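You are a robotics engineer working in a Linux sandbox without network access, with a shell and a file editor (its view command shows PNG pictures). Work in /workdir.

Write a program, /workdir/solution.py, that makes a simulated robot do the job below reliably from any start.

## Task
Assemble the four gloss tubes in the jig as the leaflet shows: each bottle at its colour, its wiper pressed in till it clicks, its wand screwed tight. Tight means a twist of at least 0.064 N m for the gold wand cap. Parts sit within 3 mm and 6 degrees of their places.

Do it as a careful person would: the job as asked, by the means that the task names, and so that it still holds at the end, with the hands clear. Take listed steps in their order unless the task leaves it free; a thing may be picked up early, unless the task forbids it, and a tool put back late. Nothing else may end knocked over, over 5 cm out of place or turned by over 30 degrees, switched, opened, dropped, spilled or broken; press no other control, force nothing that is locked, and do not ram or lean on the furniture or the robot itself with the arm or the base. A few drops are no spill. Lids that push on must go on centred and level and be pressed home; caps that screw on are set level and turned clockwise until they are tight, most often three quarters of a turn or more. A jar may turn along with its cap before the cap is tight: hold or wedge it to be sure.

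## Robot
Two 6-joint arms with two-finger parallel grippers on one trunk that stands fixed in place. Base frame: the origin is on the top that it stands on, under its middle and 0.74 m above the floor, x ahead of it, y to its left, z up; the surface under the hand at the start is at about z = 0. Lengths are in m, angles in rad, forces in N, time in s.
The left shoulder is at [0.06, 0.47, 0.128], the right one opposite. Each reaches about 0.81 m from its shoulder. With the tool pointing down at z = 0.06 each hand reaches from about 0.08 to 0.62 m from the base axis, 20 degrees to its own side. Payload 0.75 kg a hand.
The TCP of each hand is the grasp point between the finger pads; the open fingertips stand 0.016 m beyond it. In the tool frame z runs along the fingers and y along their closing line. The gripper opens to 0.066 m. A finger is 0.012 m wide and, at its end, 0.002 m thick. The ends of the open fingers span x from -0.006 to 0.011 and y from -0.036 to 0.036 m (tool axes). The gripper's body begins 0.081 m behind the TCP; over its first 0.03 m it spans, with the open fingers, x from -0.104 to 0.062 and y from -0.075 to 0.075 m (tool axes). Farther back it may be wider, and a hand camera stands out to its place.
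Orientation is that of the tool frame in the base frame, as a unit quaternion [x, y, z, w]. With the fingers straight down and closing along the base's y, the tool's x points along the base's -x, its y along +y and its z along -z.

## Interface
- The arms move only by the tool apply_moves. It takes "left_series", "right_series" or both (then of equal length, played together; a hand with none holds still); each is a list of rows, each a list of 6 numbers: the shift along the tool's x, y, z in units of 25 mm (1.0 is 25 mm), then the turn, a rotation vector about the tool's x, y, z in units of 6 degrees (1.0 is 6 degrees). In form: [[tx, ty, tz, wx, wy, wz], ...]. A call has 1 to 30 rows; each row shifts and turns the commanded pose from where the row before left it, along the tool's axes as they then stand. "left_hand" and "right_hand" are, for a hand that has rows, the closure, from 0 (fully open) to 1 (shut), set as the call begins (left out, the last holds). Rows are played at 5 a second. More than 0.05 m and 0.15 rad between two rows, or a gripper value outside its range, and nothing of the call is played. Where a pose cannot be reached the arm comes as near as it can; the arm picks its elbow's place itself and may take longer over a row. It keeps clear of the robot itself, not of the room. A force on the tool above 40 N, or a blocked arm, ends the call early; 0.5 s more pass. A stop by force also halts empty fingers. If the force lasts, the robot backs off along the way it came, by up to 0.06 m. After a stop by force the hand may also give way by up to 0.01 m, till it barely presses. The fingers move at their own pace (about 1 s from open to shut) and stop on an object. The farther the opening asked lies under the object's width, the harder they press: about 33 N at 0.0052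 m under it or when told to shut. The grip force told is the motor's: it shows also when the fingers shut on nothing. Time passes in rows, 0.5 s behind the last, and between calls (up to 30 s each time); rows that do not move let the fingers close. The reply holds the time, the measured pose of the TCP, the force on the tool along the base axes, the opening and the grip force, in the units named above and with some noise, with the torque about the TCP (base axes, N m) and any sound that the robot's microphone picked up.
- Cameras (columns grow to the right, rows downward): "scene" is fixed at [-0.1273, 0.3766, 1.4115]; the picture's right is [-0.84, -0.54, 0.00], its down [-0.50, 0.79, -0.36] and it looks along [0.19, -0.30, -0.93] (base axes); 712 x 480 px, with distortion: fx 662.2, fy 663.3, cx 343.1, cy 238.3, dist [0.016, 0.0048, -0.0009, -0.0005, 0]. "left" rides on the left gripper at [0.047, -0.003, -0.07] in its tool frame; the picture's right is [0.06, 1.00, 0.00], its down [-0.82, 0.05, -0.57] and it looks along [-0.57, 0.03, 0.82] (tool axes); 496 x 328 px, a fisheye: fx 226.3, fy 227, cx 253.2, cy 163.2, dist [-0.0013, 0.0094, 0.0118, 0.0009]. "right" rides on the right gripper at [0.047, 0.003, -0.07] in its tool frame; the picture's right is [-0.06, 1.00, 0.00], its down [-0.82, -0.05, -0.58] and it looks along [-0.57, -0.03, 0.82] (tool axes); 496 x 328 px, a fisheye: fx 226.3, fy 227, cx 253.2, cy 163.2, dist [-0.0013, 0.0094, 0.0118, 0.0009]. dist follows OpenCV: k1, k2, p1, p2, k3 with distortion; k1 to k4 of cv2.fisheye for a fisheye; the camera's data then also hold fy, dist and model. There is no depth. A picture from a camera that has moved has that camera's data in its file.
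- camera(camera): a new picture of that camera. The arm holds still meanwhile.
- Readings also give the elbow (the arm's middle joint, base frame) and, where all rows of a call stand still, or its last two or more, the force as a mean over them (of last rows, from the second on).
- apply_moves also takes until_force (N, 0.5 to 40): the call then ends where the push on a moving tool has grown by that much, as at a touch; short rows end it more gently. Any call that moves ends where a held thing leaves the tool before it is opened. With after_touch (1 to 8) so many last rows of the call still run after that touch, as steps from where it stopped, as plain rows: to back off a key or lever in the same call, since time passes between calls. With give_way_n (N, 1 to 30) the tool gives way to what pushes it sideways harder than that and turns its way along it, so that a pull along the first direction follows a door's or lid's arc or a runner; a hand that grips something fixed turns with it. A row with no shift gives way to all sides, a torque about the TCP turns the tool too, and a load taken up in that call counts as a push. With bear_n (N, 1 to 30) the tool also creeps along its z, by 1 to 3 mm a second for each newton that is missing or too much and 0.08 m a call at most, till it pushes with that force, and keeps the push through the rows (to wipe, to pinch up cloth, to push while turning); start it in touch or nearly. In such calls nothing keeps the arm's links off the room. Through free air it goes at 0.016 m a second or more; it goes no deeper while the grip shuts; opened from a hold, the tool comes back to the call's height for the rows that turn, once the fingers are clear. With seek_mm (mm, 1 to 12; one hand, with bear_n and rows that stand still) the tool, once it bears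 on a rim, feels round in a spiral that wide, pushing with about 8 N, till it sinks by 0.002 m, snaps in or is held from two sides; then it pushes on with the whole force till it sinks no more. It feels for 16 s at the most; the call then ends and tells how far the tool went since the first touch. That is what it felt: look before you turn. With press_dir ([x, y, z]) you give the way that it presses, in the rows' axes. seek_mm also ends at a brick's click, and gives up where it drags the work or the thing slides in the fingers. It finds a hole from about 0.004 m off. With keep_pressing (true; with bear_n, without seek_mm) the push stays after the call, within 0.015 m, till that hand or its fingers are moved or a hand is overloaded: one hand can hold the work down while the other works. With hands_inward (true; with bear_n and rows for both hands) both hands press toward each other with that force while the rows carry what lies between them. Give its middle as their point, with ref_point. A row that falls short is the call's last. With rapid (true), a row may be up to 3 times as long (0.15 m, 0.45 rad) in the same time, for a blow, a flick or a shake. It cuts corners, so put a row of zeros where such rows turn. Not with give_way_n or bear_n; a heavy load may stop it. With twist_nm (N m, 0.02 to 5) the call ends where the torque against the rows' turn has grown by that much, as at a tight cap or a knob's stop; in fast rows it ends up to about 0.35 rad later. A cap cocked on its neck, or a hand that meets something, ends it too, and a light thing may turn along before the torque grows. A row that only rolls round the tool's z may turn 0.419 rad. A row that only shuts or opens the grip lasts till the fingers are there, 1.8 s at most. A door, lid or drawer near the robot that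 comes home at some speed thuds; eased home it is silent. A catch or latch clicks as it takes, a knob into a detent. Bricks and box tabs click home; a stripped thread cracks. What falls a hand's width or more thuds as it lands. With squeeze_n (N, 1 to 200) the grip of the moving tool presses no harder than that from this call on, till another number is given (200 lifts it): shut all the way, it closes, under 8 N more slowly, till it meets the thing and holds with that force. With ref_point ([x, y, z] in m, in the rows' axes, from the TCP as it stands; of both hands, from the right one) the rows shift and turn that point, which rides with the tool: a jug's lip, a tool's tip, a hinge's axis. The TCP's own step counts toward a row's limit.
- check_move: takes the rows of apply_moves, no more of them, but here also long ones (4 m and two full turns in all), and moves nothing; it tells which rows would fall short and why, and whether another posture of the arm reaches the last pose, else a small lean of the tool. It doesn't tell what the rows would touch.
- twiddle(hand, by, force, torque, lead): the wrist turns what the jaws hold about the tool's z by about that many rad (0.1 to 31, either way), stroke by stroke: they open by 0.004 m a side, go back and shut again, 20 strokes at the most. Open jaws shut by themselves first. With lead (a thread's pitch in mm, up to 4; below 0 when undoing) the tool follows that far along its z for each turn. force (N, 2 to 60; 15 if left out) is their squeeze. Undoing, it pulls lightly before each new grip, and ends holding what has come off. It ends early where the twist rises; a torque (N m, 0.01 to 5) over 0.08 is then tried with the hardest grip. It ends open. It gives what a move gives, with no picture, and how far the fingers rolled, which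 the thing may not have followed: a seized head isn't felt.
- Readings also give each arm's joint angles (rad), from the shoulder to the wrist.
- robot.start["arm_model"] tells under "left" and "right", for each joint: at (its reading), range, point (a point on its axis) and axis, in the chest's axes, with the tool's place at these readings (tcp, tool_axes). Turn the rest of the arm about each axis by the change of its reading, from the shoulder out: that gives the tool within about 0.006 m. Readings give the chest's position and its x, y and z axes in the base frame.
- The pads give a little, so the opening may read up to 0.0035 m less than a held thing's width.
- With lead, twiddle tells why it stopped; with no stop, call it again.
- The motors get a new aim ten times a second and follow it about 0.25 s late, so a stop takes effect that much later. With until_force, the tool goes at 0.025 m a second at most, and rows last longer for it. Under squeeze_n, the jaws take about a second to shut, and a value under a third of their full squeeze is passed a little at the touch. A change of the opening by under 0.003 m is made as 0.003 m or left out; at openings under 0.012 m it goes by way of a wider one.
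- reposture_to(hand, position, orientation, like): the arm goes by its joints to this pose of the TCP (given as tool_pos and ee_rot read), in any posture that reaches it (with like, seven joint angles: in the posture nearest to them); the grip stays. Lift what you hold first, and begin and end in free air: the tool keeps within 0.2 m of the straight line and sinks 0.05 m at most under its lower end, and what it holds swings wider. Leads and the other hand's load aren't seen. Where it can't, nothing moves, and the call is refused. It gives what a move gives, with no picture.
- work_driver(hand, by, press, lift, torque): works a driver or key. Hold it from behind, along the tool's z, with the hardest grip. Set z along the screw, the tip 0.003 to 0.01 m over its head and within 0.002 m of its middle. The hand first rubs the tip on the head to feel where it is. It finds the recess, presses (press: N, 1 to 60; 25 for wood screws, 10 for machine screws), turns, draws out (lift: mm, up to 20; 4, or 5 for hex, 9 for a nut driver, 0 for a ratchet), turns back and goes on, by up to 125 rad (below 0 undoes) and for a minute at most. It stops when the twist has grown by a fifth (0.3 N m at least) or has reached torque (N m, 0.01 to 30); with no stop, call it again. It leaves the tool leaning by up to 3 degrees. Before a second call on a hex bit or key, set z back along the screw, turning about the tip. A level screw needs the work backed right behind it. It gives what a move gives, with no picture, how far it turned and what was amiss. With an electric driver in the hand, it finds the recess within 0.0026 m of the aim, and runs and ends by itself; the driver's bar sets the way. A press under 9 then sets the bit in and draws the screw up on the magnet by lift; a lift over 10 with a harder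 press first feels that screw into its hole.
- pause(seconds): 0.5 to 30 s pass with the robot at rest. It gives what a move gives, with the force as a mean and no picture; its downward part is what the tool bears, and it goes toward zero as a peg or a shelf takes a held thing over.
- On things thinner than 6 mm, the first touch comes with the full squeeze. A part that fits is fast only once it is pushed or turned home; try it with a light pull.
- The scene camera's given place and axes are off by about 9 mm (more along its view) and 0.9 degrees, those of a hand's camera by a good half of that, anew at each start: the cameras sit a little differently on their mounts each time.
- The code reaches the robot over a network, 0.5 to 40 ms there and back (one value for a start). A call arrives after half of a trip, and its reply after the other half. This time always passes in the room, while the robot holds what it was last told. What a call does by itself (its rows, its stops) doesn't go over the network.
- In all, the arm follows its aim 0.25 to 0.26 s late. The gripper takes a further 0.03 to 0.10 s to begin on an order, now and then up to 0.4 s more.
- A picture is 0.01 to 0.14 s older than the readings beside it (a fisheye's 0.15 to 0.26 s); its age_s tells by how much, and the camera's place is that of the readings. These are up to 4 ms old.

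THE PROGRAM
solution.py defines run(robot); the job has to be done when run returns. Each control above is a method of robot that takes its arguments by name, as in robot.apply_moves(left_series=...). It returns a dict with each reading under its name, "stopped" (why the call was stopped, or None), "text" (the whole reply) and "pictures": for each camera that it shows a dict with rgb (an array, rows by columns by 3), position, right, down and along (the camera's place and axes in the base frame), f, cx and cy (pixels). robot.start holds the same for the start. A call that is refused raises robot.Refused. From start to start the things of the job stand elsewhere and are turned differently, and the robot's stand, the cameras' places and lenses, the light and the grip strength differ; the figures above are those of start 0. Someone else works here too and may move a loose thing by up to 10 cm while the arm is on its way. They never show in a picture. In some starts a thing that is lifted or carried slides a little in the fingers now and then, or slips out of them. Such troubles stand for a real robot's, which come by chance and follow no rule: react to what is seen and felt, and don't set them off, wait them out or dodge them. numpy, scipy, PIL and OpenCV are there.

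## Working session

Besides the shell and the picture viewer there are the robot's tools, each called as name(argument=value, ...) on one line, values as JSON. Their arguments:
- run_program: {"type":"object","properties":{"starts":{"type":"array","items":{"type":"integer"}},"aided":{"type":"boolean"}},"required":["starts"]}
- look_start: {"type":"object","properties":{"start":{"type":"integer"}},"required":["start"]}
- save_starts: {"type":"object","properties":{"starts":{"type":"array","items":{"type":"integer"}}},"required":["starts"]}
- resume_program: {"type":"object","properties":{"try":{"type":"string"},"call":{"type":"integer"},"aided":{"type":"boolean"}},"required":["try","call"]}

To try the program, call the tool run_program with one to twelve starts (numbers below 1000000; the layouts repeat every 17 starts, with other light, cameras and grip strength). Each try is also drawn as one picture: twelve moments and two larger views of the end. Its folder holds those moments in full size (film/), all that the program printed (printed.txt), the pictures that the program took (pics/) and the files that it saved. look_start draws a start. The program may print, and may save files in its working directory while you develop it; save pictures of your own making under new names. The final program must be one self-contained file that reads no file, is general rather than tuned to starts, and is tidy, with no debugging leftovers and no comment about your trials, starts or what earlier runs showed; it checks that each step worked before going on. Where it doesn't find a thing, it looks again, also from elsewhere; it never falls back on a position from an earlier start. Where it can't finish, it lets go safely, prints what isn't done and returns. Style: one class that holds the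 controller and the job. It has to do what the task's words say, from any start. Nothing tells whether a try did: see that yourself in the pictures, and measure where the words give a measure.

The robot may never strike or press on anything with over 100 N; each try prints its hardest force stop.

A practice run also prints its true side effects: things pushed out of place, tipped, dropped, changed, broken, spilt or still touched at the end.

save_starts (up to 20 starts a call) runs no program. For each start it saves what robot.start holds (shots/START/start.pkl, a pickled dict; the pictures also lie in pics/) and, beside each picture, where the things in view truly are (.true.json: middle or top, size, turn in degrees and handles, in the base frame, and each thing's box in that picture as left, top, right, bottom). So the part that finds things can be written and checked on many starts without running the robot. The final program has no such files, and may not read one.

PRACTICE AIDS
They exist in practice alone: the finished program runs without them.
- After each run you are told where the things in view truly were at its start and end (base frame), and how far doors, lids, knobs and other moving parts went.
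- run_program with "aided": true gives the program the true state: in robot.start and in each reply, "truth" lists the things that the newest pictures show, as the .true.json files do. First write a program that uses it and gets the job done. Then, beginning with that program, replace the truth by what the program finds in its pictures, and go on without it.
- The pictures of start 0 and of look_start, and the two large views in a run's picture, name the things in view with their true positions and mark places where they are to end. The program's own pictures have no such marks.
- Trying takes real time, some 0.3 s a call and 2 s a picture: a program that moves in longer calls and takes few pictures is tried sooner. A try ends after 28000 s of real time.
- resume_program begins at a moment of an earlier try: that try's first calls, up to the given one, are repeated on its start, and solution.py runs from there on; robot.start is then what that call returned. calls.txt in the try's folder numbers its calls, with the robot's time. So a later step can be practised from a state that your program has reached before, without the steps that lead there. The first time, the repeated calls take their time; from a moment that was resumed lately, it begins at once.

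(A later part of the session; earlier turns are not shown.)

```bash
cd /workdir && cat src/00_head.py src/10_geom.py src/20_world.py
```

```text
"""Assembles four lip-gloss tubes in a jig: bottles, then wipers, then wands.

Lengths are in metres and angles in radians. A pose is a 4 x 4 matrix in the base frame.
A part's z axis points the way that is up in the finished tube.
"""
import itertools
from types import SimpleNamespace as Record

import cv2
import numpy as np
from numpy.linalg import inv, norm
from scipy.optimize import least_squares
from scipy.spatial.transform import Rotation

MM = 0.001
DEG = np.pi / 180
UP = np.array([0.0, 0.0, 1.0])
X, Y, Z = 0, 1, 2


# ---------------------------------------------------------------- geometry (all of it takes batches)

def unit(v):
    return v / (norm(v, axis=-1, keepdims=True) + 1e-12)


def turn(axis, angle):
    """Rotation about a coordinate axis."""
    angle = np.asarray(angle, float)
    i, j = (axis + 1) % 3, (axis + 2) % 3
    R = np.zeros(angle.shape + (3, 3))
    R[..., axis, axis] = 1
    R[..., i, i] = R[..., j, j] = np.cos(angle)
    R[..., j, i], R[..., i, j] = np.sin(angle), -np.sin(angle)
    return R


def rot(vector):
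    return Rotation.from_rotvec(vector).as_matrix()


def rotvec(R):
    return Rotation.from_matrix(R).as_rotvec()


def pose(position=(0, 0, 0), R=np.eye(3)):
    position = np.asarray(position, float)
    T = np.zeros(np.broadcast_shapes(position.shape[:-1], R.shape[:-2]) + (4, 4))
    T[..., :3, :3], T[..., :3, 3], T[..., 3, 3] = R, position, 1
    return T


def place(T, points):
    """Points given in the frame T, in the frame that T is given in."""
    return np.asarray(points, float) @ np.swapaxes(T[..., :3, :3], -1, -2) + T[..., None, :3, 3]


def spot(T, point):
    return place(T, [point])[..., 0, :]


def raised(T, height):
    return pose(T[..., :3, 3] + np.multiply.outer(height, UP), T[..., :3, :3])


def between(A, B, step=10 * MM):
    """Poses on the straight way from A (left out) to B."""
    shift, twist = B[:3, 3] - A[:3, 3], rotvec(A[:3, :3].T @ B[:3, :3])
    count = int(max(norm(shift) / step, norm(twist) / 0.1)) + 1
    share = np.arange(1, count + 1)[:, None] / count
    return pose(A[:3, 3] + share * shift, A[:3, :3] @ rot(share * twist))


def grid(*axes):
    return np.array(list(itertools.product(*axes)), float)


def box(x, y, z, R=np.eye(3)):
    """A box from its three ranges in millimetres: its pose and its half sizes."""
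    low, high = np.array([x, y, z], float).T * MM
    return pose(R @ (low + high) / 2, R), (high - low) / 2


def box_distance(points, frame, half):
    outside = np.abs((points - frame[:3, 3]) @ frame[:3, :3]) - half
    return norm(np.maximum(outside, 0), axis=-1) + np.minimum(outside.max(-1), 0)


# ---------------------------------------------------------------- the arms

SIDE = {"left": 1, "right": -1}
OTHER = {"left": "right", "right": "left"}
SHOULDER = {hand: np.array([0.06, 0.47 * side, 0.128]) for hand, side in SIDE.items()}
UPPER_ARM, FOREARM, HAND, ELBOW_BEND = np.hypot(0.3, 0.06), 0.3, 0.2, np.arctan2(0.06, 0.3)
FLANGE_TO_TOOL = turn(Y, np.pi / 2)
TOOL_DOWN = turn(Y, np.pi)
JOINT_LOW = np.array([-2.8, -1.6, 0.5, -2.85, 0.35, -2.9])  # off the stops and the singular postures
JOINT_HIGH = np.array([2.8, 1.1, 2.85, 2.85, 2.08, 2.9])
FULL_OPENING = 66 * MM
PAD = np.array([3.5, 0, 16]) * MM  # the middle of the fingertips' ends, in the tool frame
CAMERA_MOUNT = {"left": pose([0.0475, -0.0029, -0.0703], rot([-0.48971, -0.46059, 1.45974])),
                "right": pose([0.0475, 0.0029, -0.0703], rot([-0.46884, -0.4975, 1.57463]))}
# A finger's cross sections in mm: z, the range of x, the range of y beyond half the opening.
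FINGER = np.array([[16, -1.5, 8.4, 0, 2], [9, -4, 10, 0.7, 5], [0, -7.5, 11.5, 1.6, 8.6], [-12, -12, 14, 2.8, 13.7],
                   [-26, -17, 19, 4.2, 19.5], [-42, -23, 24, 5.8, 26], [-62, -25, 25, 3, 32]])
# The rest of the hand as balls in mm: x, y, z, radius.
HAND_BALLS = np.array([[0, y, -90, 27] for y in (-52, -26, 0, 26, 52)]
                      + [[50, 0, -78, 17], [35, 0, -102, 24], [-45, 0, -110, 26], [0, 0, -128, 42],
                         [0, 0, -165, 40], [0, 0, -200, 40], [-80, 0, -102, 32]]) * MM


def skeleton(hand, q):
    """Tool pose, elbow and wrist at the joint angles q."""
    side, q = -SIDE[hand], np.asarray(q, float)
    waist = turn(Z, side * q[..., 0])
    forearm = waist @ turn(Y, q[..., 1] + q[..., 2] - np.pi / 2)
    elbow = SHOULDER[hand] + UPPER_ARM * (waist @ turn(Y, q[..., 1] + ELBOW_BEND - np.pi / 2))[..., 0]
    wrist = elbow + FOREARM * forearm[..., 0]
    R = forearm @ turn(X, side * q[..., 3]) @ turn(Y, q[..., 4]) @ turn(X, side * q[..., 5]) @ FLANGE_TO_TOOL
    return pose(wrist + HAND * R[..., 2], R), elbow, wrist


def forward(hand, q):
    return skeleton(hand, q)[0]


def inverse(hand, T):
    """Joint angles for a tool pose; out of reach they show a straight elbow."""
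    side = -SIDE[hand]
    x, y, z = np.moveaxis(T[..., :3, 3] - HAND * T[..., :3, 2] - SHOULDER[hand], -1, 0)
    cosine = (x * x + y * y + z * z - UPPER_ARM ** 2 - FOREARM ** 2) / (2 * UPPER_ARM * FOREARM)
    bend, waist = np.arccos(np.clip(cosine, -1, 1)), np.arctan2(y, x)
    shoulder = (np.pi / 2 - ELBOW_BEND - np.arctan2(z, np.hypot(x, y))
                - np.arctan2(FOREARM * np.sin(bend), UPPER_ARM + FOREARM * np.cos(bend)))
    elbow = bend + ELBOW_BEND
    forearm = turn(Z, waist) @ turn(Y, shoulder + elbow - np.pi / 2)
    W = np.swapaxes(forearm, -1, -2) @ T[..., :3, :3] @ FLANGE_TO_TOOL.T
    return np.stack([side * waist, shoulder, elbow, side * np.arctan2(W[..., 1, 0], -W[..., 2, 0]),
                     np.arccos(np.clip(W[..., 0, 0], -1, 1)), side * np.arctan2(W[..., 0, 1], W[..., 0, 2])], -1)


def joint_room(q):
    return np.minimum(q - JOINT_LOW, JOINT_HIGH - q).min(-1)


def finger_corners(opening):
    """The corners of both fingers' cross sections in the tool frame, by finger and section."""
    one = np.array([grid(s[1:3], s[3:5], s[:1]) for s in FINGER]) * MM + [0, opening / 2, 0]
    return np.array([one * [1, -1, 1], one])


def arm_balls(hand, q, opening, load=np.zeros((0, 4))):
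    """Centres and radii of balls that cover a load (given in the tool frame), the fingers, the hand and the arm."""
    T, elbow, wrist = skeleton(hand, q)
    corners = finger_corners(opening)
    fingers = np.vstack([corners.reshape(-1, 3), corners[:, :, 1::2].mean(2).reshape(-1, 3),
                         corners[:, :, 0::2].mean(2).reshape(-1, 3)])
    balls = np.vstack([load, np.c_[fingers, np.zeros(len(fingers))], HAND_BALLS])
    links = [elbow + share * (wrist - elbow) for share in np.linspace(0, 0.85, 7)]
    links += [elbow + share * (SHOULDER[hand] - elbow) for share in (0.15, 0.3, 0.45)]
    centres = np.concatenate([place(T, balls[:, :3]), np.stack(links, -2)], -2)
    return centres, np.r_[balls[:, 3], np.full(len(links), 35 * MM)]


def self_clearance(hand, q):
    """Room between the forearm and the block that stands out from the back of the hand."""
    T, elbow, wrist = skeleton(hand, q)
    block, along = spot(T, HAND_BALLS[-1, :3]) - wrist, unit(elbow - wrist)
    nearest = along * np.maximum(np.sum(block * along, -1, keepdims=True), 0)
    return norm(block - nearest, axis=-1) - 55 * MM


def shoulder_load(hand, q):
    """Rough gravity torque on the shoulder, which its friction grows with."""
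    T, elbow, wrist = skeleton(hand, q)
    reach = norm((np.array([wrist, spot(T, [0, 0, -0.1])]) - SHOULDER[hand])[:, :2], axis=1)
    return 2.3 * np.sin(q[1] + ELBOW_BEND) + reach @ [4.6, 7.1]


# ---------------------------------------------------------------- the things (sizes in mm)

COLOURS = ("purple", "orange", "red", "pink")
POCKETS = {colour: np.array([8, y, 10]) * MM for colour, y in zip(COLOURS, (-87, -29, 29, 87))}  # floors, jig frame
SOLIDS = {"jig": [box((-33, 33), (-120, 120), (0, 34))]}
FIXTURES = [box((-250, 45), (-45, 45), (0, 800))] + [box((-45, 150), (y - 100, y + 100), (0, 25)) for y in (-470, 470)] \
    + [box((-5, 125), (y - 65, y + 65), (0, 110)) for y in (-470, 470)]  # the mast and the arms' feet
UNSEEN = [box((-300, 800), (-700, 700), (0, 105)), box((400, 800), (-250, 350), (0, 200)),
          box((440, 800), (-250, 350), (0, 270))]  # where things may be before they have been seen
NO_LOAD = np.zeros((0, 4))
```

```bash
cd /workdir && cat src/50_motion.py s1.py dev.py build.sh data.py
```

```text
class Setback(Exception):
    """A step did not work; the job looks again and tries anew."""


class GlossTubeJob:
    def __init__(self, robot):
        self.robot = robot
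        self.reading = robot.start
        self.random = np.random.default_rng(0)
        self.things = {}  # name -> Record(kind, pose)
        self.views = []
        self.sounds = []
        self.arms = {hand: self.new_arm(hand) for hand in SIDE}

    # ------------------------------------------------------------ controller

    def new_arm(self, hand):
        """What is known of an arm: its calibration, its joints' friction, and the pose that it is aimed at."""
        aim, q = self.read_pose(hand), self.joints(hand)
        if aim[2, 2] < -np.cos(2 * DEG):  # an arm that is aimed straight down sags at its shoulder
            q[1] = np.pi - q[2] - q[4]
            aim = forward(hand, q)
        return Record(offset=np.zeros(6), mount=CAMERA_MOUNT[hand], aim=aim, way=np.zeros(6), bias=np.zeros(6),
                      play=np.array([2.5, 9, 5, 2.5, 2.5, 3]) * 1e-3, opening=FULL_OPENING, held=None)

    def read_pose(self, hand):
        return pose(self.reading[hand + "_tool_pos"], Rotation.from_quat(self.reading[hand + "_ee_rot"]).as_matrix())

    def joints(self, hand):
        return inverse(hand, self.read_pose(hand))

    def tool(self, hand):
        """Where the tool truly is."""
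        return forward(hand, self.joints(hand) + self.arms[hand].offset)

    def posture(self, hand, T):
        """What the joints read when the tool truly is at T."""
        return inverse(hand, T) - self.arms[hand].offset

    def play(self, hand, aims, **options):
        """Sends aims as rows. Tells whether all of them were played."""
        arm = self.arms[hand]
        for first in range(0, len(aims), 30):
            chain = np.array([arm.aim, *aims[first:first + 30]])
            steps = inv(chain[:-1]) @ chain[1:]
            rows = np.c_[steps[:, :3, 3] / (25 * MM), rotvec(steps[:, :3, :3]) / (6 * DEG)]
            self.reading = self.robot.apply_moves(**{hand + "_series": rows.tolist()}, **options)
            self.sounds += [line for line in self.reading["text"].splitlines() if line.startswith("heard")]
            arm.aim = chain[-1]
            if self.reading["stopped"] or "out of reach" in self.reading["text"]:
                arm.aim, arm.way = self.read_pose(hand), np.zeros(6)
                return False
        return True

    def drive(self, hand, commands, **options):
        """Takes the aim through joint commands, in rows as long as they may be."""
        aims, last = [], inverse(hand, self.arms[hand].aim)
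        for command in commands:
            for count in itertools.count(1):
                chain = forward(hand, np.linspace(last, command, count + 1))
                steps = inv(chain[:-1]) @ chain[1:]
                if norm(steps[:, :3, 3], axis=1).max() < 0.045 and norm(rotvec(steps[:, :3, :3]), axis=1).max() < 0.147:
                    break
            aims.extend(chain[1:])
            last = command
        return self.play(hand, aims, **options)

    def lag(self, hand, q):
        """How far a command must lead each joint for the joint to reach q, going its present way."""
        arm = self.arms[hand]
        lead = arm.bias + arm.play * arm.way
        lead[1] += shoulder_load(hand, q) * (0.0014 * arm.way[1] - 0.0012) + 0.002
        return lead

    def follow(self, hand, postures, learn=True, **options):
        """Leads the joints through postures against their friction; free moves teach it more of that friction."""
        arm = self.arms[hand]
        begin = last = self.joints(hand)
        commands = []
        for q in postures:
            moving = np.abs(q - last) > 0.0025
            arm.way = np.where(moving, np.sign(q - last), arm.way)
            last = np.where(moving, q, last)
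            commands.append(q + self.lag(hand, q))
        done = self.drive(hand, commands, **options)
        if done and learn:
            miss = np.clip(postures[-1] - self.joints(hand), -0.01, 0.01) * (np.abs(postures[-1] - begin) > 0.005)
            arm.bias += 0.3 * miss
            arm.play = np.maximum(arm.play + 0.1 * miss * arm.way, 0.001)
        return done

    def glide(self, hand, T, step=15 * MM, **options):
        """Moves the tool straight to T."""
        postures = self.posture(hand, between(self.tool(hand), T, step))
        if joint_room(postures).min() < -0.13:
            raise Setback("a straight move is out of reach")
        return self.follow(hand, postures, **options)

    def miss(self, hand, T, point=PAD):
        """Shift of a point of the tool, and turn, that are still to go to T."""
        now = self.tool(hand)
        return np.r_[spot(T, point) - spot(now, point), rotvec(T[:3, :3] @ now[:3, :3].T)]

    def settle(self, hand, T, point=PAD, slack=(0.7 * MM, 1.2 * MM), tries=4):
        """Brings a point of the tool to its place at T, moving as few joints as will do."""
        arm = self.arms[hand]
        slack = np.array([slack[0], slack[0], slack[1], DEG, DEG, DEG])
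        for _ in range(tries):
            error = self.miss(hand, T, point) / slack
            if np.abs(error).max() < 1:
                return
            q, now = self.joints(hand), self.tool(hand)
            near = forward(hand, q + arm.offset + 1e-4 * np.eye(6))
            J = (np.c_[spot(near, point) - spot(now, point), rotvec(near[:, :3, :3] @ now[:3, :3].T)] / slack).T / 1e-4
            subsets = J * grid(*[(0, 1)] * 6)[1:, None, :]
            across = np.swapaxes(subsets, 1, 2)
            steps = (inv(across @ subsets + 400 * np.eye(6)) @ across) @ error
            doubt = np.where(np.sign(steps) == arm.way, 0.001, 0.002)
            step = steps[np.argmin(np.sum((steps @ J.T - error) ** 2, 1) + np.sum((subsets * doubt[:, None]) ** 2, (1, 2)))]
            turning = (step != 0) & (np.sign(step) != arm.way)
            arm.way = np.where(turning, np.sign(step), arm.way)
            self.drive(hand, [np.where(turning, q + self.lag(hand, q), inverse(hand, arm.aim)) + step])

    def fingers(self, hand, opening, **options):
        """Opens or shuts the fingers on the spot, and tells the opening that they come to."""
        arm = self.arms[hand]
        self.play(hand, [arm.aim], **{hand + "_hand": 1 - opening / FULL_OPENING}, **options)
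        arm.opening = self.reading[hand + "_grip_width"]
        return arm.opening

    # ------------------------------------------------------------ planning

    def obstacles(self, ignore=()):
        boxes = list(FIXTURES) + ([] if "leaflet" in self.things else UNSEEN)
        for name, thing in self.things.items():
            if name not in ignore:
                boxes += [(thing.pose @ frame, half) for frame, half in SOLIDS[thing.kind]]
        return boxes

    def clearance(self, hand, q, opening, load=NO_LOAD, ignore=(), floor=0.0):
        """How near the arm and its load come to anything, at each of the postures q."""
        q = q + self.arms[hand].offset
        centres, radii = arm_balls(hand, q, opening, load)
        room = np.minimum((centres[..., 2] - radii).min(-1) - floor, self_clearance(hand, q) + 20 * MM)
        low, high = centres.min((0, 1)) - 0.1, centres.max((0, 1)) + 0.1
        for frame, half in self.obstacles(ignore):
            if box_distance(frame[:3, 3], pose((low + high) / 2), (high - low) / 2) < norm(half):
                room = np.minimum(room, (box_distance(centres, frame, half) - radii).min(-1))
        other = OTHER[hand]
        for centre, radius in zip(*[a[-22::2] for a in arm_balls(other, self.joints(other), FULL_OPENING)]):
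            room = np.minimum(room, (norm(centres[:, -22:] - centre, axis=-1) - radii[-22:]).min(-1) - radius - 0.04)
        return room

    def load(self, hand):
        held = self.arms[hand].held
        return NO_LOAD if held is None else load_balls(held.kind, held.grip)

    def route(self, hand, goal, opening):
        """Postures by which the arm gets to a goal posture, well clear of everything."""
        begin, load = self.joints(hand), self.load(hand)
        ends = np.minimum(self.clearance(hand, np.array([begin, goal]), opening, load) - 2 * MM, 30 * MM)
        lift = np.array([0, -1, 0.3, 0, 0.3, 0])
        routes = [[begin, goal]]
        for amount in (0.1, 0.2, 0.35, 0.5):
            routes += [[begin, (begin + goal) / 2 + amount * lift, goal], [begin, begin + amount * lift, goal],
                       [begin, goal + amount * lift, goal], [begin, begin + amount * lift, goal + amount * lift, goal]]
        for _ in range(150):
            amounts = self.random.uniform(0.1, 0.6, 2)
            middle = (begin + goal) / 2 + self.random.normal(0, 0.45, 6) + amounts.mean() * lift
            routes.append([begin, begin + amounts[0] * lift / 2, middle, goal + amounts[1] * lift / 2, goal])
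        for corners in routes:
            corners = [begin, *(np.clip(q, JOINT_LOW, JOINT_HIGH) for q in corners[1:-1]), goal]
            path = np.vstack([np.linspace(a, b, int(np.abs(b - a).max() / 0.04) + 2) for a, b in zip(corners, corners[1:])])
            gone = np.abs(path[:, None] - [begin, goal]).max(-1)
            needed = np.minimum((ends + 0.06 * np.maximum(gone - 0.03, 0)).min(1), 30 * MM)
            if np.all(self.clearance(hand, path, opening, load) >= needed):
                return corners[1:]
        raise Setback("no free way for the %s arm" % hand)

    def travel(self, hand, goal, opening=None):
        """Goes to a posture through free air, easing in; empty fingers may change their opening on the way."""
        arm, options = self.arms[hand], {}
        if opening is not None:
            options[hand + "_hand"] = 1 - opening / FULL_OPENING
        corners = [self.joints(hand)] + self.route(hand, goal, max(arm.opening, opening or 0))
        left = np.abs(goal - corners[-2]).max()
        easing = [goal + (corners[-2] - goal) * rest / left for rest in (0.05, 0.012) if left > 1.3 * rest]
        done = self.follow(hand, corners[1:-1] + easing + [goal], **options)
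        arm.opening = self.reading[hand + "_grip_width"] if opening is None else opening
        if not done:
            raise Setback("the %s arm was stopped on its way" % hand)

    def park(self, hand):
        goal = inverse(hand, pose([0.27, 0.36 * SIDE[hand], 0.24], turn(Z, -0.5 * SIDE[hand]) @ TOOL_DOWN))
        if np.abs(goal - self.joints(hand)).max() > 0.1:
            self.travel(hand, goal)

    def viewpoint(self, hand, target, distance, slant=0.0, bearing=0.0, heading=None):
        """A free posture from which the camera sees a point from about this distance, slant and bearing."""
        outward = np.arctan2(*(np.asarray(target) - SHOULDER[hand])[1::-1])
        headings = outward + np.arange(-120, 121, 30) * DEG if heading is None else heading + np.arange(-30, 31, 15) * DEG
        yaw, lean_x, lean_y, scale = grid(headings, *[np.arange(-45, 46, 15) * DEG] * 2, (1, 0.8, 1.25)).T
        lean = rot(np.c_[lean_x, lean_y, 0 * yaw]) @ rot(slant * np.array([-np.sin(bearing), np.cos(bearing), 0]))
        R = lean @ turn(Z, yaw) @ turn(Y, 12 * DEG) @ TOOL_DOWN  # puts the point above the fingers in the picture
        eyes = target + lean[:, :, 2] * distance * scale[:, None]
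        q = self.posture(hand, pose(eyes - R @ self.arms[hand].mount[:3, 3], R))
        cost = (4 * np.hypot(lean_x, lean_y) + 3 * np.abs(np.log(scale)) + 0.4 * np.abs(q - self.joints(hand)).max(1)
                + (0.3 if heading is None else 1.5) * np.abs(yaw - np.mean(headings)))
        order = [i for i in np.argsort(cost) if joint_room(q[i]) > 0][:200]
        if order:
            free = self.clearance(hand, q[order], FULL_OPENING, self.load(hand)) > 25 * MM
            if free.any():
                return q[order[np.argmax(free)]]
        return None

SURVEY=[(0.36,0.44),(0.22,0.47),(0.14,0.37),(0.0,0.36),(0.10,0.24),(0.30,0.29),(0.41,0.21),(0.22,0.12)]
JIGVIEWS=[(0.24,0,0,0,0),(0.17,0.04,25,0,0),(0.17,0.04,25,180,-20),(0.2,0.03,30,90,90),(0.18,0.03,15,180,170)]
def main(job,rec):
    J=[t for t in rec.truth if 'jig' in t['name']]; J=np.array(J[0]['centre']) if J else np.array([.24,.05,.017]); J[2]=.034
    def pic(h):
        if hasattr(rec,'camera'): rec.camera(camera=h)
        else: rec.seen.append((h,job.tool(h)))
    for h in sorted(SIDE,key=lambda h:-abs(job.tool(h)[1,3])): job.park(h)
    if hasattr(rec,'camera'): rec.camera(camera='scene')
    for h in('right','left'):
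        s=SIDE[h]
        for x,y in SURVEY:
            q=job.viewpoint(h,np.array([x,y*s,0]),.29)
            if q is None: print('none',h,x,y); continue
            job.travel(h,q); pic(h)
        for d,dy,sl,be,he in JIGVIEWS:
            q=job.viewpoint(h,J+[0,dy*s,0],d+.03,sl*DEG,be*DEG*s,-he*DEG*s)
            if q is None: print('none',h,d,sl,be,he); continue
            job.travel(h,q); pic(h)
        job.park(h)


# ---- development harness (not part of the final program)
import pickle, time, traceback
class Recorder:
    def __init__(s,robot):
        s._r=robot; s.start=robot.start; s.Refused=robot.Refused; s.log=[('start',{},robot.start,None)]; s.truth=robot.start.get('truth'); s.job=None
    def __getattr__(s,name):
        def call(**kw):
            r=getattr(s._r,name)(**kw)
            if 'truth' in r and r['truth']: s.truth=r['truth']
            s.log.append((name,kw,r,None))
            if name!='camera':
                extra=[l for l in r['text'].split('\n') if not l.startswith(('t:','left_','right_','chest','stops so')) and 'allow a turn' not in l]
                if r.get('stopped') or extra: s.note('#',len(s.log)-1,r['stopped'],extra)
            return r
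        return call
    def note(s,*a):
        with open('dev.txt','a') as f: print(*a,file=f)
def run(robot):
    np.set_printoptions(precision=1,suppress=True,linewidth=200)
    rec=Recorder(robot); job=GlossTubeJob(rec); rec.job=job
    try: main(job,rec)
    finally: pickle.dump(rec.log,open('log.pkl','wb'))
#!/bin/bash
cd /workdir; cat src/*.py > core.py
if [ -n "$1" ]; then cat core.py dev.py "$@" > solution.py; else cp core.py solution.py; fi
import pickle,glob,numpy as np
def rundir(s): return sorted(glob.glob(f'/workdir/runs/*_start{s}'))[0]
def load(s):
    log=pickle.load(open(rundir(s)+'/log.pkl','rb')); last=log[0][2]; out=[]; T={}
    for n,kw,r,_ in log:
        for t in r.get('truth') or []:
            k=(t['name'],)+tuple(np.round(np.array(t['centre'][:2])/.004)); 
            if not any(k[0]==j[0] and abs(k[1]-j[1])<2 and abs(k[2]-j[2])<2 for j in T): T[k]=t
        if n=='camera':
            h=kw['camera']
            if h!='scene': out.append((h,r['pictures'][h],last,r.get('truth')))
        elif 'left_tool_pos' in r: last=r
    return log[0][2],out,list(T.values())
```

```bash
cd /workdir && cat cam.py util.py jigfit.py fingerfit.py an4.py t3.py truth.py fake.py
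```

```text
import numpy as np, cv2
from fk2 import *
def campose(p):
    return pose(p['position'],Rot.from_matrix(np.array([p['right'],p['down'],p['along']]).T).as_matrix())
def proj(p,T,X):
    X=(np.asarray(X,float)-T[:3,3])@T[:3,:3]; k=p['dist']
    if p['model']=='fisheye':
        r=np.hypot(X[...,0],X[...,1])+1e-12; t=np.arctan2(r,X[...,2]); t2=t*t
        s=t*(1+t2*(k[0]+t2*(k[1]+t2*(k[2]+t2*k[3]))))/r; u=X[...,0]*s; v=X[...,1]*s
    else:
        x=X[...,0]/X[...,2]; y=X[...,1]/X[...,2]; r2=x*x+y*y; s=1+r2*(k[0]+r2*(k[1]+r2*k[4]))
        u=x*s+2*k[2]*x*y+k[3]*(r2+2*x*x); v=y*s+k[2]*(r2+2*y*y)+2*k[3]*x*y
    return np.stack([u*p['f']+p['cx'],v*p['fy']+p['cy']],-1)
def rays(p,uv):
    uv=np.asarray(uv,float); x=(uv[...,0]-p['cx'])/p['f']; y=(uv[...,1]-p['cy'])/p['fy']; k=p['dist']
    if p['model']=='fisheye':
        d=np.hypot(x,y)+1e-12; t=d.copy()
        for i in range(12): t2=t*t; t=d/(1+t2*(k[0]+t2*(k[1]+t2*(k[2]+t2*k[3]))))
        return np.stack([x/d*np.sin(t),y/d*np.sin(t),np.cos(t)],-1)
    r2=x*x+y*y; s=1+r2*(k[0]+r2*k[1]); v=np.stack([x/s,y/s,np.ones_like(x)],-1)
    return v/np.linalg.norm(v,axis=-1,keepdims=True)
def rect(p,T,x0,x1,y0,y1,z,res):
    xs=np.arange(x1,x0,-res); ys=np.arange(y1,y0,-res)
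    G=np.stack(np.broadcast_arrays(xs[:,None],ys[None,:],z),-1); uv=proj(p,T,G).astype('f4')
    return cv2.remap(p['rgb'],uv[...,0],uv[...,1],cv2.INTER_CUBIC)
import pickle,numpy as np
from PIL import Image,ImageDraw
def pics(run,cam=None):
    log=pickle.load(open(f'/workdir/runs/{run}/log.pkl','rb')); out=[]; last=log[0][2]
    for e in log[1:]:
        n,kw,r=e[:3]
        if n=='camera':
            if cam is None or kw['camera'] in cam: p=r['pictures'][kw['camera']]; p['name']=kw['camera']; p['read']=last; p['truth']=r.get('truth'); out.append(p)
        elif 'left_tool_pos' in r: last=r
    return out
def sheet(ims,path,cols=4,z=1,box=None):
    ims=[Image.fromarray(i) if isinstance(i,np.ndarray) else i for i in ims]
    if box: ims=[i.crop(box) for i in ims]
    w,h=int(ims[0].size[0]*z),int(ims[0].size[1]*z); W=Image.new('RGB',(w*cols,h*((len(ims)+cols-1)//cols)))
    for k,i in enumerate(ims):
        i=i.resize((w,h),Image.BICUBIC); ImageDraw.Draw(i).text((3,3),str(k),fill='yellow'); W.paste(i,((k%cols)*w,(k//cols)*h))
    W.save(path)
import numpy as np, cv2, pickle
from cam import *
def seg(a,b,n):
    a=np.array(a,float);b=np.array(b,float); t=(np.arange(n)+.5)/n*.86+.07
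    return a+t[:,None]*(b-a), np.tile((b-a)/np.linalg.norm(b-a),(n,1))
def rectpts(cx,cy,hx,hy,z,nx,ny):
    c=[[cx-hx,cy-hy,z],[cx+hx,cy-hy,z],[cx+hx,cy+hy,z],[cx-hx,cy+hy,z]]
    S=[seg(c[i],c[(i+1)%4],[nx,ny][i%2]) for i in range(4)]
    return np.vstack([s[0] for s in S]),np.vstack([s[1] for s in S]),np.concatenate([np.full(len(s[0]),i) for i,s in enumerate(S)])
YS=[-.087,-.029,.029,.087]
def model(g=(-.021,.007,.017,.008,.014)):
    P=[rectpts(0,0,.033,.12,.034,10,30)]+[rectpts(g[0],y,g[1],g[2],.034,3,7) for y in YS]+[rectpts(g[3],y,g[4],g[4],.034,5,5) for y in YS]
    return np.vstack([p[0] for p in P]),np.vstack([p[1] for p in P]),np.concatenate([p[2]+(0 if i==0 else 4 if i<5 else 8) for i,p in enumerate(P)])
def samp(im,uv): 
    uv=uv.astype('f4'); return cv2.remap(im,uv[...,0],uv[...,1],cv2.INTER_LINEAR,borderMode=cv2.BORDER_CONSTANT,borderValue=0)
def prep(p):
    im=cv2.GaussianBlur(p['rgb'].astype('f4'),(0,0),.7)
    dark=(im.max(2)<.42*np.median(im[:110,100:400].max(2))+10).astype('u1'); dark=cv2.morphologyEx(dark,cv2.MORPH_OPEN,np.ones((5,5)))
    n,l=cv2.connectedComponents(dark); keep=np.unique(l[-1]); m=np.isin(l,keep[keep>0])
    return im,(cv2.dilate(m.astype('u1'),np.ones((5,5)))==0).astype('f4')
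def measure(p,im,ok,T,P,D,R):
    u=proj(p,T,P); t=proj(p,T,P+D*1e-3)-u; t/=np.linalg.norm(t,axis=1)[:,None]; n=t[:,::-1]*[1,-1]
    s=np.arange(-R-1,R+1.01,.5); G=u[:,None]+s[None,:,None]*n[:,None]
    c=sum(samp(im,G+k*t[:,None]) for k in(-1,0,1))/3; v=samp(ok,G)
    g=np.linalg.norm(c[:,2:]-c[:,:-2],axis=2); s=s[1:-1]
    i=np.argmax(g[:,1:-1]*np.exp(-.5*(s[1:-1]/R)**2),1)+1; k=np.arange(len(i)); a,b,c_=g[k,i-1],g[k,i],g[k,i+1]
    good=(b>=a)&(b>=c_)&(b>8)&(v.min(1)>.99)
    d=s[i]+.25*(a-c_)/np.minimum(a-2*b+c_,-1e-6)
    return u+n*d[:,None],n,good
def move(T,v): return pose(T[:3,3]+v[:3],rv(v[3:])@T[:3,:3])
def coarse(p,im,ok,T,J):
    f=im/(im.sum(2,keepdims=True)+30)*3
    lab=cv2.GaussianBlur(np.clip((np.maximum(f[...,0],f[...,2])-f[...,1])*4,0,1),(0,0),1)*ok
    grn=np.clip((f[...,1]-f[...,0])*4,0,1)*ok; gry=(1-lab-grn).clip(0,1)*ok
    L=J+np.array([[-.021+a,y+b,.034] for y in YS for a in(-.004,.004) for b in(-.012,0,.012)])
    Gy=J+np.array([[a,y,.034] for y in(-.113,-.058,0,.058,.113) for a in(-.028,-.018,0,.014,.028)])
    Gn=J+np.array([[.045,y,.034] for y in np.linspace(-.11,.11,8)])
    best=(-1e9,None); rng=np.random.default_rng(0); c=np.zeros(6); sd=np.r_[[.006]*3,[.05]*3]
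    for it in range(6):
        V=c+rng.normal(size=(400,6))*sd; sc=[]
        for v in V:
            Tv=move(T,v); sc.append(samp(lab,proj(p,Tv,L)[None]).sum()+samp(gry,proj(p,Tv,Gy)[None]).sum()*.6+samp(grn,proj(p,Tv,Gn)[None]).sum()*.5-.3*np.sum((v/np.r_[[.01]*3,[.06]*3])**2))
        E=V[np.argsort(sc)[-20:]]; c=E.mean(0); sd=E.std(0)+sd*.15
    return move(T,c)
def fit(p,J,T=None,g=None):
    im,ok=prep(p); P,D,K=model() if g is None else model(g); P=P+J
    if T is None: T=coarse(p,im,ok,campose(p),J)
    for R in(5,4,3,2,2,1.5):
        m,n,good=measure(p,im,ok,T,P,D,R); good&=(K<8)|(K==11)
        for it in range(4):
            r0=((proj(p,T,P)-m)*n).sum(1); Jm=np.array([(((proj(p,move(T,e*1e-5),P)-m)*n).sum(1)-r0)/1e-5 for e in np.eye(6)]).T
            w=good/(1+(r0/(R*.25))**2); H=Jm.T@(Jm*w[:,None])+np.diag([1e3]*3+[30]*3); T=move(T,-np.linalg.solve(H,Jm.T@(w*r0)))
    m,n,good=measure(p,im,ok,T,P,D,2.5); r=((proj(p,T,P)-m)*n).sum(1)
    sc=np.linalg.norm(proj(p,T,P+np.cross(D,[0,0,1])*1e-3)-proj(p,T,P),axis=1)
    sg=((proj(p,T,P+np.cross(D,[0,0,1])*1e-3)-proj(p,T,P))*n).sum(1)
    return T,H,r,good,K,-r/sg
if __name__=='__main__':
    np.set_printoptions(precision=2,suppress=True,linewidth=200)
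    out=[];RES=[]
    for s,J in((3,[.268,.073,0]),(7,[.318,.023,0])):
        log=pickle.load(open(f'runs/003_start{s}/log.pkl','rb')); last=None
        for i,(nm,kw,r,C) in enumerate(log):
            if nm=='apply_moves': last=r
            if nm!='camera' or kw['camera']=='scene' or (s==7 and i>101): continue
            h=kw['camera']; p=r['pictures'][h]; T,H,res,good,K,mm=fit(p,np.array(J)); T0=campose(p)
            sd=np.sqrt(np.diag(np.linalg.inv(H)))*.4; inl=(good&(np.abs(res)<.7)&(K<8)).sum()
            out.append((s,h,T,H,inl,T0,jq(last,h),rd(last,h),C[h]))
            if inl>70: RES.append((K[good],mm[good]))
            if s==3: print(s,h,inl,(T[:3,3]-T0[:3,3])*1e3,np.degrees(logR(T[:3,:3]@T0[:3,:3].T)),'sd',(sd[:3].max()*1e3).round(2),np.degrees(sd[3:].max()).round(2))
    K=np.concatenate([r[0] for r in RES]);mm=np.concatenate([r[1] for r in RES])
    print([(k,np.median(mm[K==k]).round(2).item(),(np.median(np.abs(mm[K==k]-np.median(mm[K==k])))).round(2).item()) for k in range(12)])
    pickle.dump(out,open('calib.pkl','wb'))
from util import *
from cam import *
import cv2
from jigfit import samp
from scipy.optimize import least_squares
np.set_printoptions(precision=2,suppress=True,linewidth=200)
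M0={'left':pose([.0475,-.0029,-.0703],rv([-.48971,-.46059,1.45974])),'right':pose([.0475,.0029,-.0703],rv([-.46884,-.4975,1.57463]))}
P=pics('004_start3',('left','right'))
V=[]
for p in P[17:31]: V.append((p,p['read'][p['name']+'_grip_width'],(3,p['name'])))
for s in range(17):
    st=pickle.load(open(f'shots/{s}/start.pkl','rb'))
    for h in('left','right'): V.append((st['pictures'][h],st[h+'_grip_width'],(s,h)))
keys=sorted(set(v[2] for v in V))
def segs(g):
    g=g*1e-3; zt=.016
    return [([g[0],g[1],zt],[g[2],g[3],zt],5),([g[2],g[3],zt],[g[4],g[5],-.04],16),([g[6],g[7],zt],[g[8],g[9],-.012],12)]
def pts(g,w):
    Ps=[];Ds=[]
    for sg in(-1,1):
        for k,(a,b,n) in enumerate(segs(g)):
            a=np.array(a);b=np.array(b); t=np.linspace(.2,.8,n) if k==0 else np.linspace(.06,.95,n)
            Ps.append((a+t[:,None]*(b-a)+[0,w/2,0])*[1,sg,1]); Ds.append(np.tile((b-a)/np.linalg.norm(b-a)*[1,sg,1]*(sg if k<2 else -sg),(n,1)))
    return np.vstack(Ps),np.vstack(Ds)
def cam(h,v): return pose(M0[h][:3,3]+v[:3]*1e-3,rv(np.radians(v[3:]))@M0[h][:3,:3])
def meas(p,T,X,D,R):
    im=p.setdefault('g',cv2.GaussianBlur(p['rgb'].astype('f4').mean(2),(0,0),.7))
    u=proj(p,T,X); t=proj(p,T,X+D*1e-3)-u; t/=np.linalg.norm(t,axis=1)[:,None]; n=t[:,::-1]*[1,-1]
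    s=np.arange(-R-1,R+1.01,.25); G=u[:,None]+s[None,:,None]*n[:,None]
    c=sum(samp(im,G+k*t[:,None]) for k in(-1,0,1))/3
    g=(np.sqrt(c[:,4:]+5)-np.sqrt(c[:,:-4]+5))*SG; s=s[2:-2]
    i=np.argmax(g,1); k=np.arange(len(i)); g2=(c[:,4:]-c[:,:-4])*SG
    w=np.clip(g2-.5*g2[k,i][:,None],0,None)*(np.abs(s[None]-s[i][:,None])<2); d=(w*s).sum(1)/(w.sum(1)+1e-9)
    return u+n*d[:,None],n,(g2[k,i]>5)&(i>0)&(i<len(s)-1)&(u[:,1]<322)
SG=-1
if __name__=='__main__':
    z=lambda a:np.array(a)/3+[90,100]-.5
    # initial guess from clicked corners
    cl=[(17,[(257,69),(264,125),(697,92),(684,147)]),(19,[(340,71),(345,125),(617,86),(605,142)]),(21,[(431,74),(432,130),(524,79),(518,138)])]
    def f(x):
        r=[]
        for i,uv in cl:
            w=P[i]['read']['left_grip_width']/2; T=cam('left',np.r_[x[:3],0,0,0]); X=np.array([[9,-w*1e3-x[3],16],[x[4],-w*1e3-x[3],16],[9,w*1e3+x[3],16],[x[4],w*1e3+x[3],16]])*1e-3
            r.append((proj(P[i],T,X)-z(uv)).ravel())
        return np.concatenate(r)
    s=least_squares(f,np.zeros(5)); print(s.x,np.abs(s.fun).max()); c0=np.r_[s.x[:3],0,0,0]; T=cam('left',c0)
    def ed(x,cl,z0,a):
        r=[]
        for i,sg,uv in cl:
            w=P[i]['read']['left_grip_width']/2; L=(np.array(a)+np.linspace(0,1.4,600)[:,None]*(np.array([x[0],x[1],z0])-a))*1e-3+[0,w,0]
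            r.append(np.linalg.norm(proj(P[i],T,L*[1,sg,1])-z(uv),axis=1).min())
        return r
    s1=least_squares(ed,[-18,6],args=([(17,-1,(123,610)),(17,1,(795,630)),(19,-1,(215,650)),(19,1,(697,660)),(21,-1,(345,620)),(21,1,(583,650))],-40,[s.x[4],s.x[3],16]),diff_step=.01); print(s1.x,s1.fun)
    s2=least_squares(ed,[14,14],args=([(17,-1,(0,165)),(17,1,(960,217)),(19,-1,(0,213)),(19,1,(925,280)),(21,-1,(103,238)),(21,1,(851,271)),(22,-1,(180,246)),(22,1,(770,268))],-12,[9,s.x[3]+1,16]),diff_step=.01); print(s2.x,s2.fun)
    g=np.r_[9,s.x[3],s.x[4],s.x[3],s1.x,9,s.x[3]+1,s2.x]
    C={k:np.zeros(6) for k in keys}
    def score(p,T,X,D):
        im=p.setdefault('b',np.sqrt(cv2.GaussianBlur(p['rgb'].astype('f4').mean(2),(0,0),1.5)+5))
        u=proj(p,T,X); t=proj(p,T,X+D*1e-3)-u; t/=np.linalg.norm(t,axis=1)[:,None]; n=t[:,::-1]*[1,-1]
        return np.clip(SG*(samp(im,(u+2*n)[None])-samp(im,(u-2*n)[None])),-2,2).sum()
    X,D=pts(g,.066); sc=score(P[17],cam('left',c0),X,D); print(sc)
    if sc<0: SG=1
    rng=np.random.default_rng(0)
    for k in keys:
        p,w,_=[v for v in V if v[2]==k][0]; X,D=pts(g,w); c=np.zeros(3); sd=np.ones(3)*4
        for it in range(5):
            S=c+rng.normal(size=(300 if it==0 else 100,3))*sd; E=S[np.argsort([score(p,cam(k[1],np.r_[v,0,0,0]),X,D) for v in S])[-8:]]; c=E.mean(0); sd=E.std(0)+.2*sd
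        C[k][:3]=c
    for R in(4,3,2,2):
        Ms=[meas(p,cam(k[1],C[k]),*pts(g,w),R) if w>.005 else None for p,w,k in V]
        def res(x):
            r=[]
            for (p,w,k),m in zip(V,Ms):
                if m is None: continue
                i=keys.index(k); r.append(((proj(p,cam(k[1],x[10+6*i:16+6*i]),pts(x[:10],w)[0])-m[0])*m[1]).sum(1)*m[2]/.4)
            return np.concatenate(r+[(x[10:].reshape(-1,6)/[3,3,3,.35,.35,.35]).ravel(),[(x[0]-x[6])/.1,(x[1]-x[3])/.1]])
        so=least_squares(res,np.r_[g,np.concatenate([C[k] for k in keys])],loss='soft_l1',max_nfev=8); g=so.x[:10]
        for i,k in enumerate(keys): C[k]=so.x[10+6*i:16+6*i]
        print(R,g,np.median(np.abs(so.fun))*.4,SG)
    A=np.array([C[k] for k in keys]); print(A.mean(0),A.std(0),np.abs(A).max(0))
    for k in keys:
        if k[0] in(3,7): print(k,C[k])
    pickle.dump((g,C),open('finger.pkl','wb'))
import pickle,numpy as np
from cam import *
from scipy.optimize import least_squares
np.set_printoptions(precision=2,suppress=True,linewidth=220)
out=pickle.load(open('calib.pkl','rb')); g,CF=pickle.load(open('finger.pkl','rb'))
M0={'left':pose([.0475,-.0029,-.0703],rv([-.48971,-.46059,1.45974])),'right':pose([.0475,.0029,-.0703],rv([-.46884,-.4975,1.57463]))}
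cam=lambda h,v: pose(M0[h][:3,3]+v[:3],rv(v[3:])@M0[h][:3,:3])
for s in(3,7):
  for h in('left','right'):
    D=[o for o in out if o[0]==s and o[1]==h and o[4]>80]; cf=CF[(s,h)]*np.r_[[1e-3]*3,[np.pi/180]*3]
    for mode in('joints','tool','pic','mean'):
      Q=[{'joints':d[6],'tool':ik(h,d[7]),'pic':ik(h,d[5]@np.linalg.inv(M0[h])),'mean':(ik(h,d[5]@np.linalg.inv(M0[h]))+d[6])/2}[mode] for d in D]
      def res(x,raw=False):
        r=[]
        for d,q in zip(D,Q):
            Tt=fk(h,q+x[:6])@cam(h,x[6:12]); v=np.r_[Tt[:3,3]-d[2][:3,3],logR(Tt[:3,:3]@d[2][:3,:3].T)]
            if raw: pt=np.linalg.inv(M0[h])@[0,0,0.04,1]; r.append(np.r_[((Tt-d[2])@pt)[:3]*1e3,np.degrees(v[3:])])
            else: r.append(np.linalg.cholesky(d[3]).T@v/3)
        if raw: return np.array(r)
        return np.r_[np.concatenate(r),x[:6]/.06,(x[6:]-cf)/np.r_[[.0004]*3,[.004]*3]]
      so=least_squares(res,np.r_[np.zeros(6),cf],loss='soft_l1',x_scale=.01); x=so.x; R=res(x,True)
      print(s,h,len(D),mode,'cost %.0f'%so.cost,'med',np.median(np.abs(R),0))
      if mode=='joints': print('    ',x.round(5).tolist(),cf*1e3)
from data import *
import cv2, matplotlib
matplotlib.use('Agg'); import matplotlib.pyplot as plt
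np.set_printoptions(precision=2,suppress=True,linewidth=200)
for s in range(17,34):
    st,V,T=load(s); o=[]
    for h in('left','right'):
        M=[];N=[]
        for hh,p,r,t in V:
            if hh!=h: continue
            im=cv2.GaussianBlur(p['rgb'].astype('f4'),(0,0),1); g=(im[...,1]>1.25*im[...,0])&(im[...,1]>1.08*im[...,2])&(im[...,1]>40); M.append(np.median(im[g],0)); N.append((im.max(2)>250).mean())
        M=np.array(M); o+=[np.median(M,0).round(),M[:,1].min().round(),M[:,1].max().round(),np.log(M[:,[0,2]]/M[:,1:2]).mean(0),np.log(M[:,[0,2]]/M[:,1:2]).std(0),round(max(N),2).item(),'|']
    print(s,*o)
import json,glob
def truth(s):
    seen={}
    for c in ['scene','left','right']:
        for t in json.load(open(f'/workdir/shots/{s}/pics/000_{c}.true.json'))['things']:
            seen[(t['name'],tuple(t['centre']))]=t
    return list(seen.values())
if __name__=='__main__':
    for s in range(17):
        print('---',s)
        T=truth(s)
        for key in ['jig','rack','tray','leaflet','bottle','wiper','wand cap']:
            l=[t for t in T if key in t['name']]
            if l: print('  ',key,' '.join(f"{t['name'][:2] if key=='bottle' else ''}({t['centre'][0]*1000:.0f},{t['centre'][1]*1000:.0f},{t['centre'][2]*1000:.0f} y{t.get('yaw',0):.0f} t{t.get('tilt',0)})" for t in l))
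        print('  ',set(t['name'] for t in T if not any(k in t['name'] for k in ['jig','rack','tray','leaflet','bottle','wiper','wand cap'])))
import pickle, numpy as np, core
from core import *
class Fake:
    "kinematic stand-in: the tool goes where it is told"
    class Refused(Exception): pass
    def __init__(s,n):
        s.start=pickle.load(open(f'/workdir/shots/{n}/start.pkl','rb')); s.r=dict(s.start); s.t=0; s.rows=0; s.calls=0
        s.T={h:pose(s.r[h+'_tool_pos'],Rotation.from_quat(s.r[h+'_ee_rot']).as_matrix()) for h in SIDE}; s.trace=[]
    def apply_moves(s,**kw):
        for h in SIDE:
            if h+'_series' in kw:
                for r in np.array(kw[h+'_series']):
                    s.T[h]=s.T[h]@pose(r[:3]*.025,rot(r[3:]*6*DEG)); s.t+=.2; s.trace.append((h,inverse(h,s.T[h])))
                s.r[h+'_tool_pos']=s.T[h][:3,3].copy(); s.r[h+'_ee_rot']=Rotation.from_matrix(s.T[h][:3,:3]).as_quat()
            if h+'_hand' in kw: s.r[h+'_grip_width']=.066*(1-kw[h+'_hand'])
        s.t+=.5; s.calls+=1; s.r.update(t=s.t,text='',stopped=None); return dict(s.r)
```

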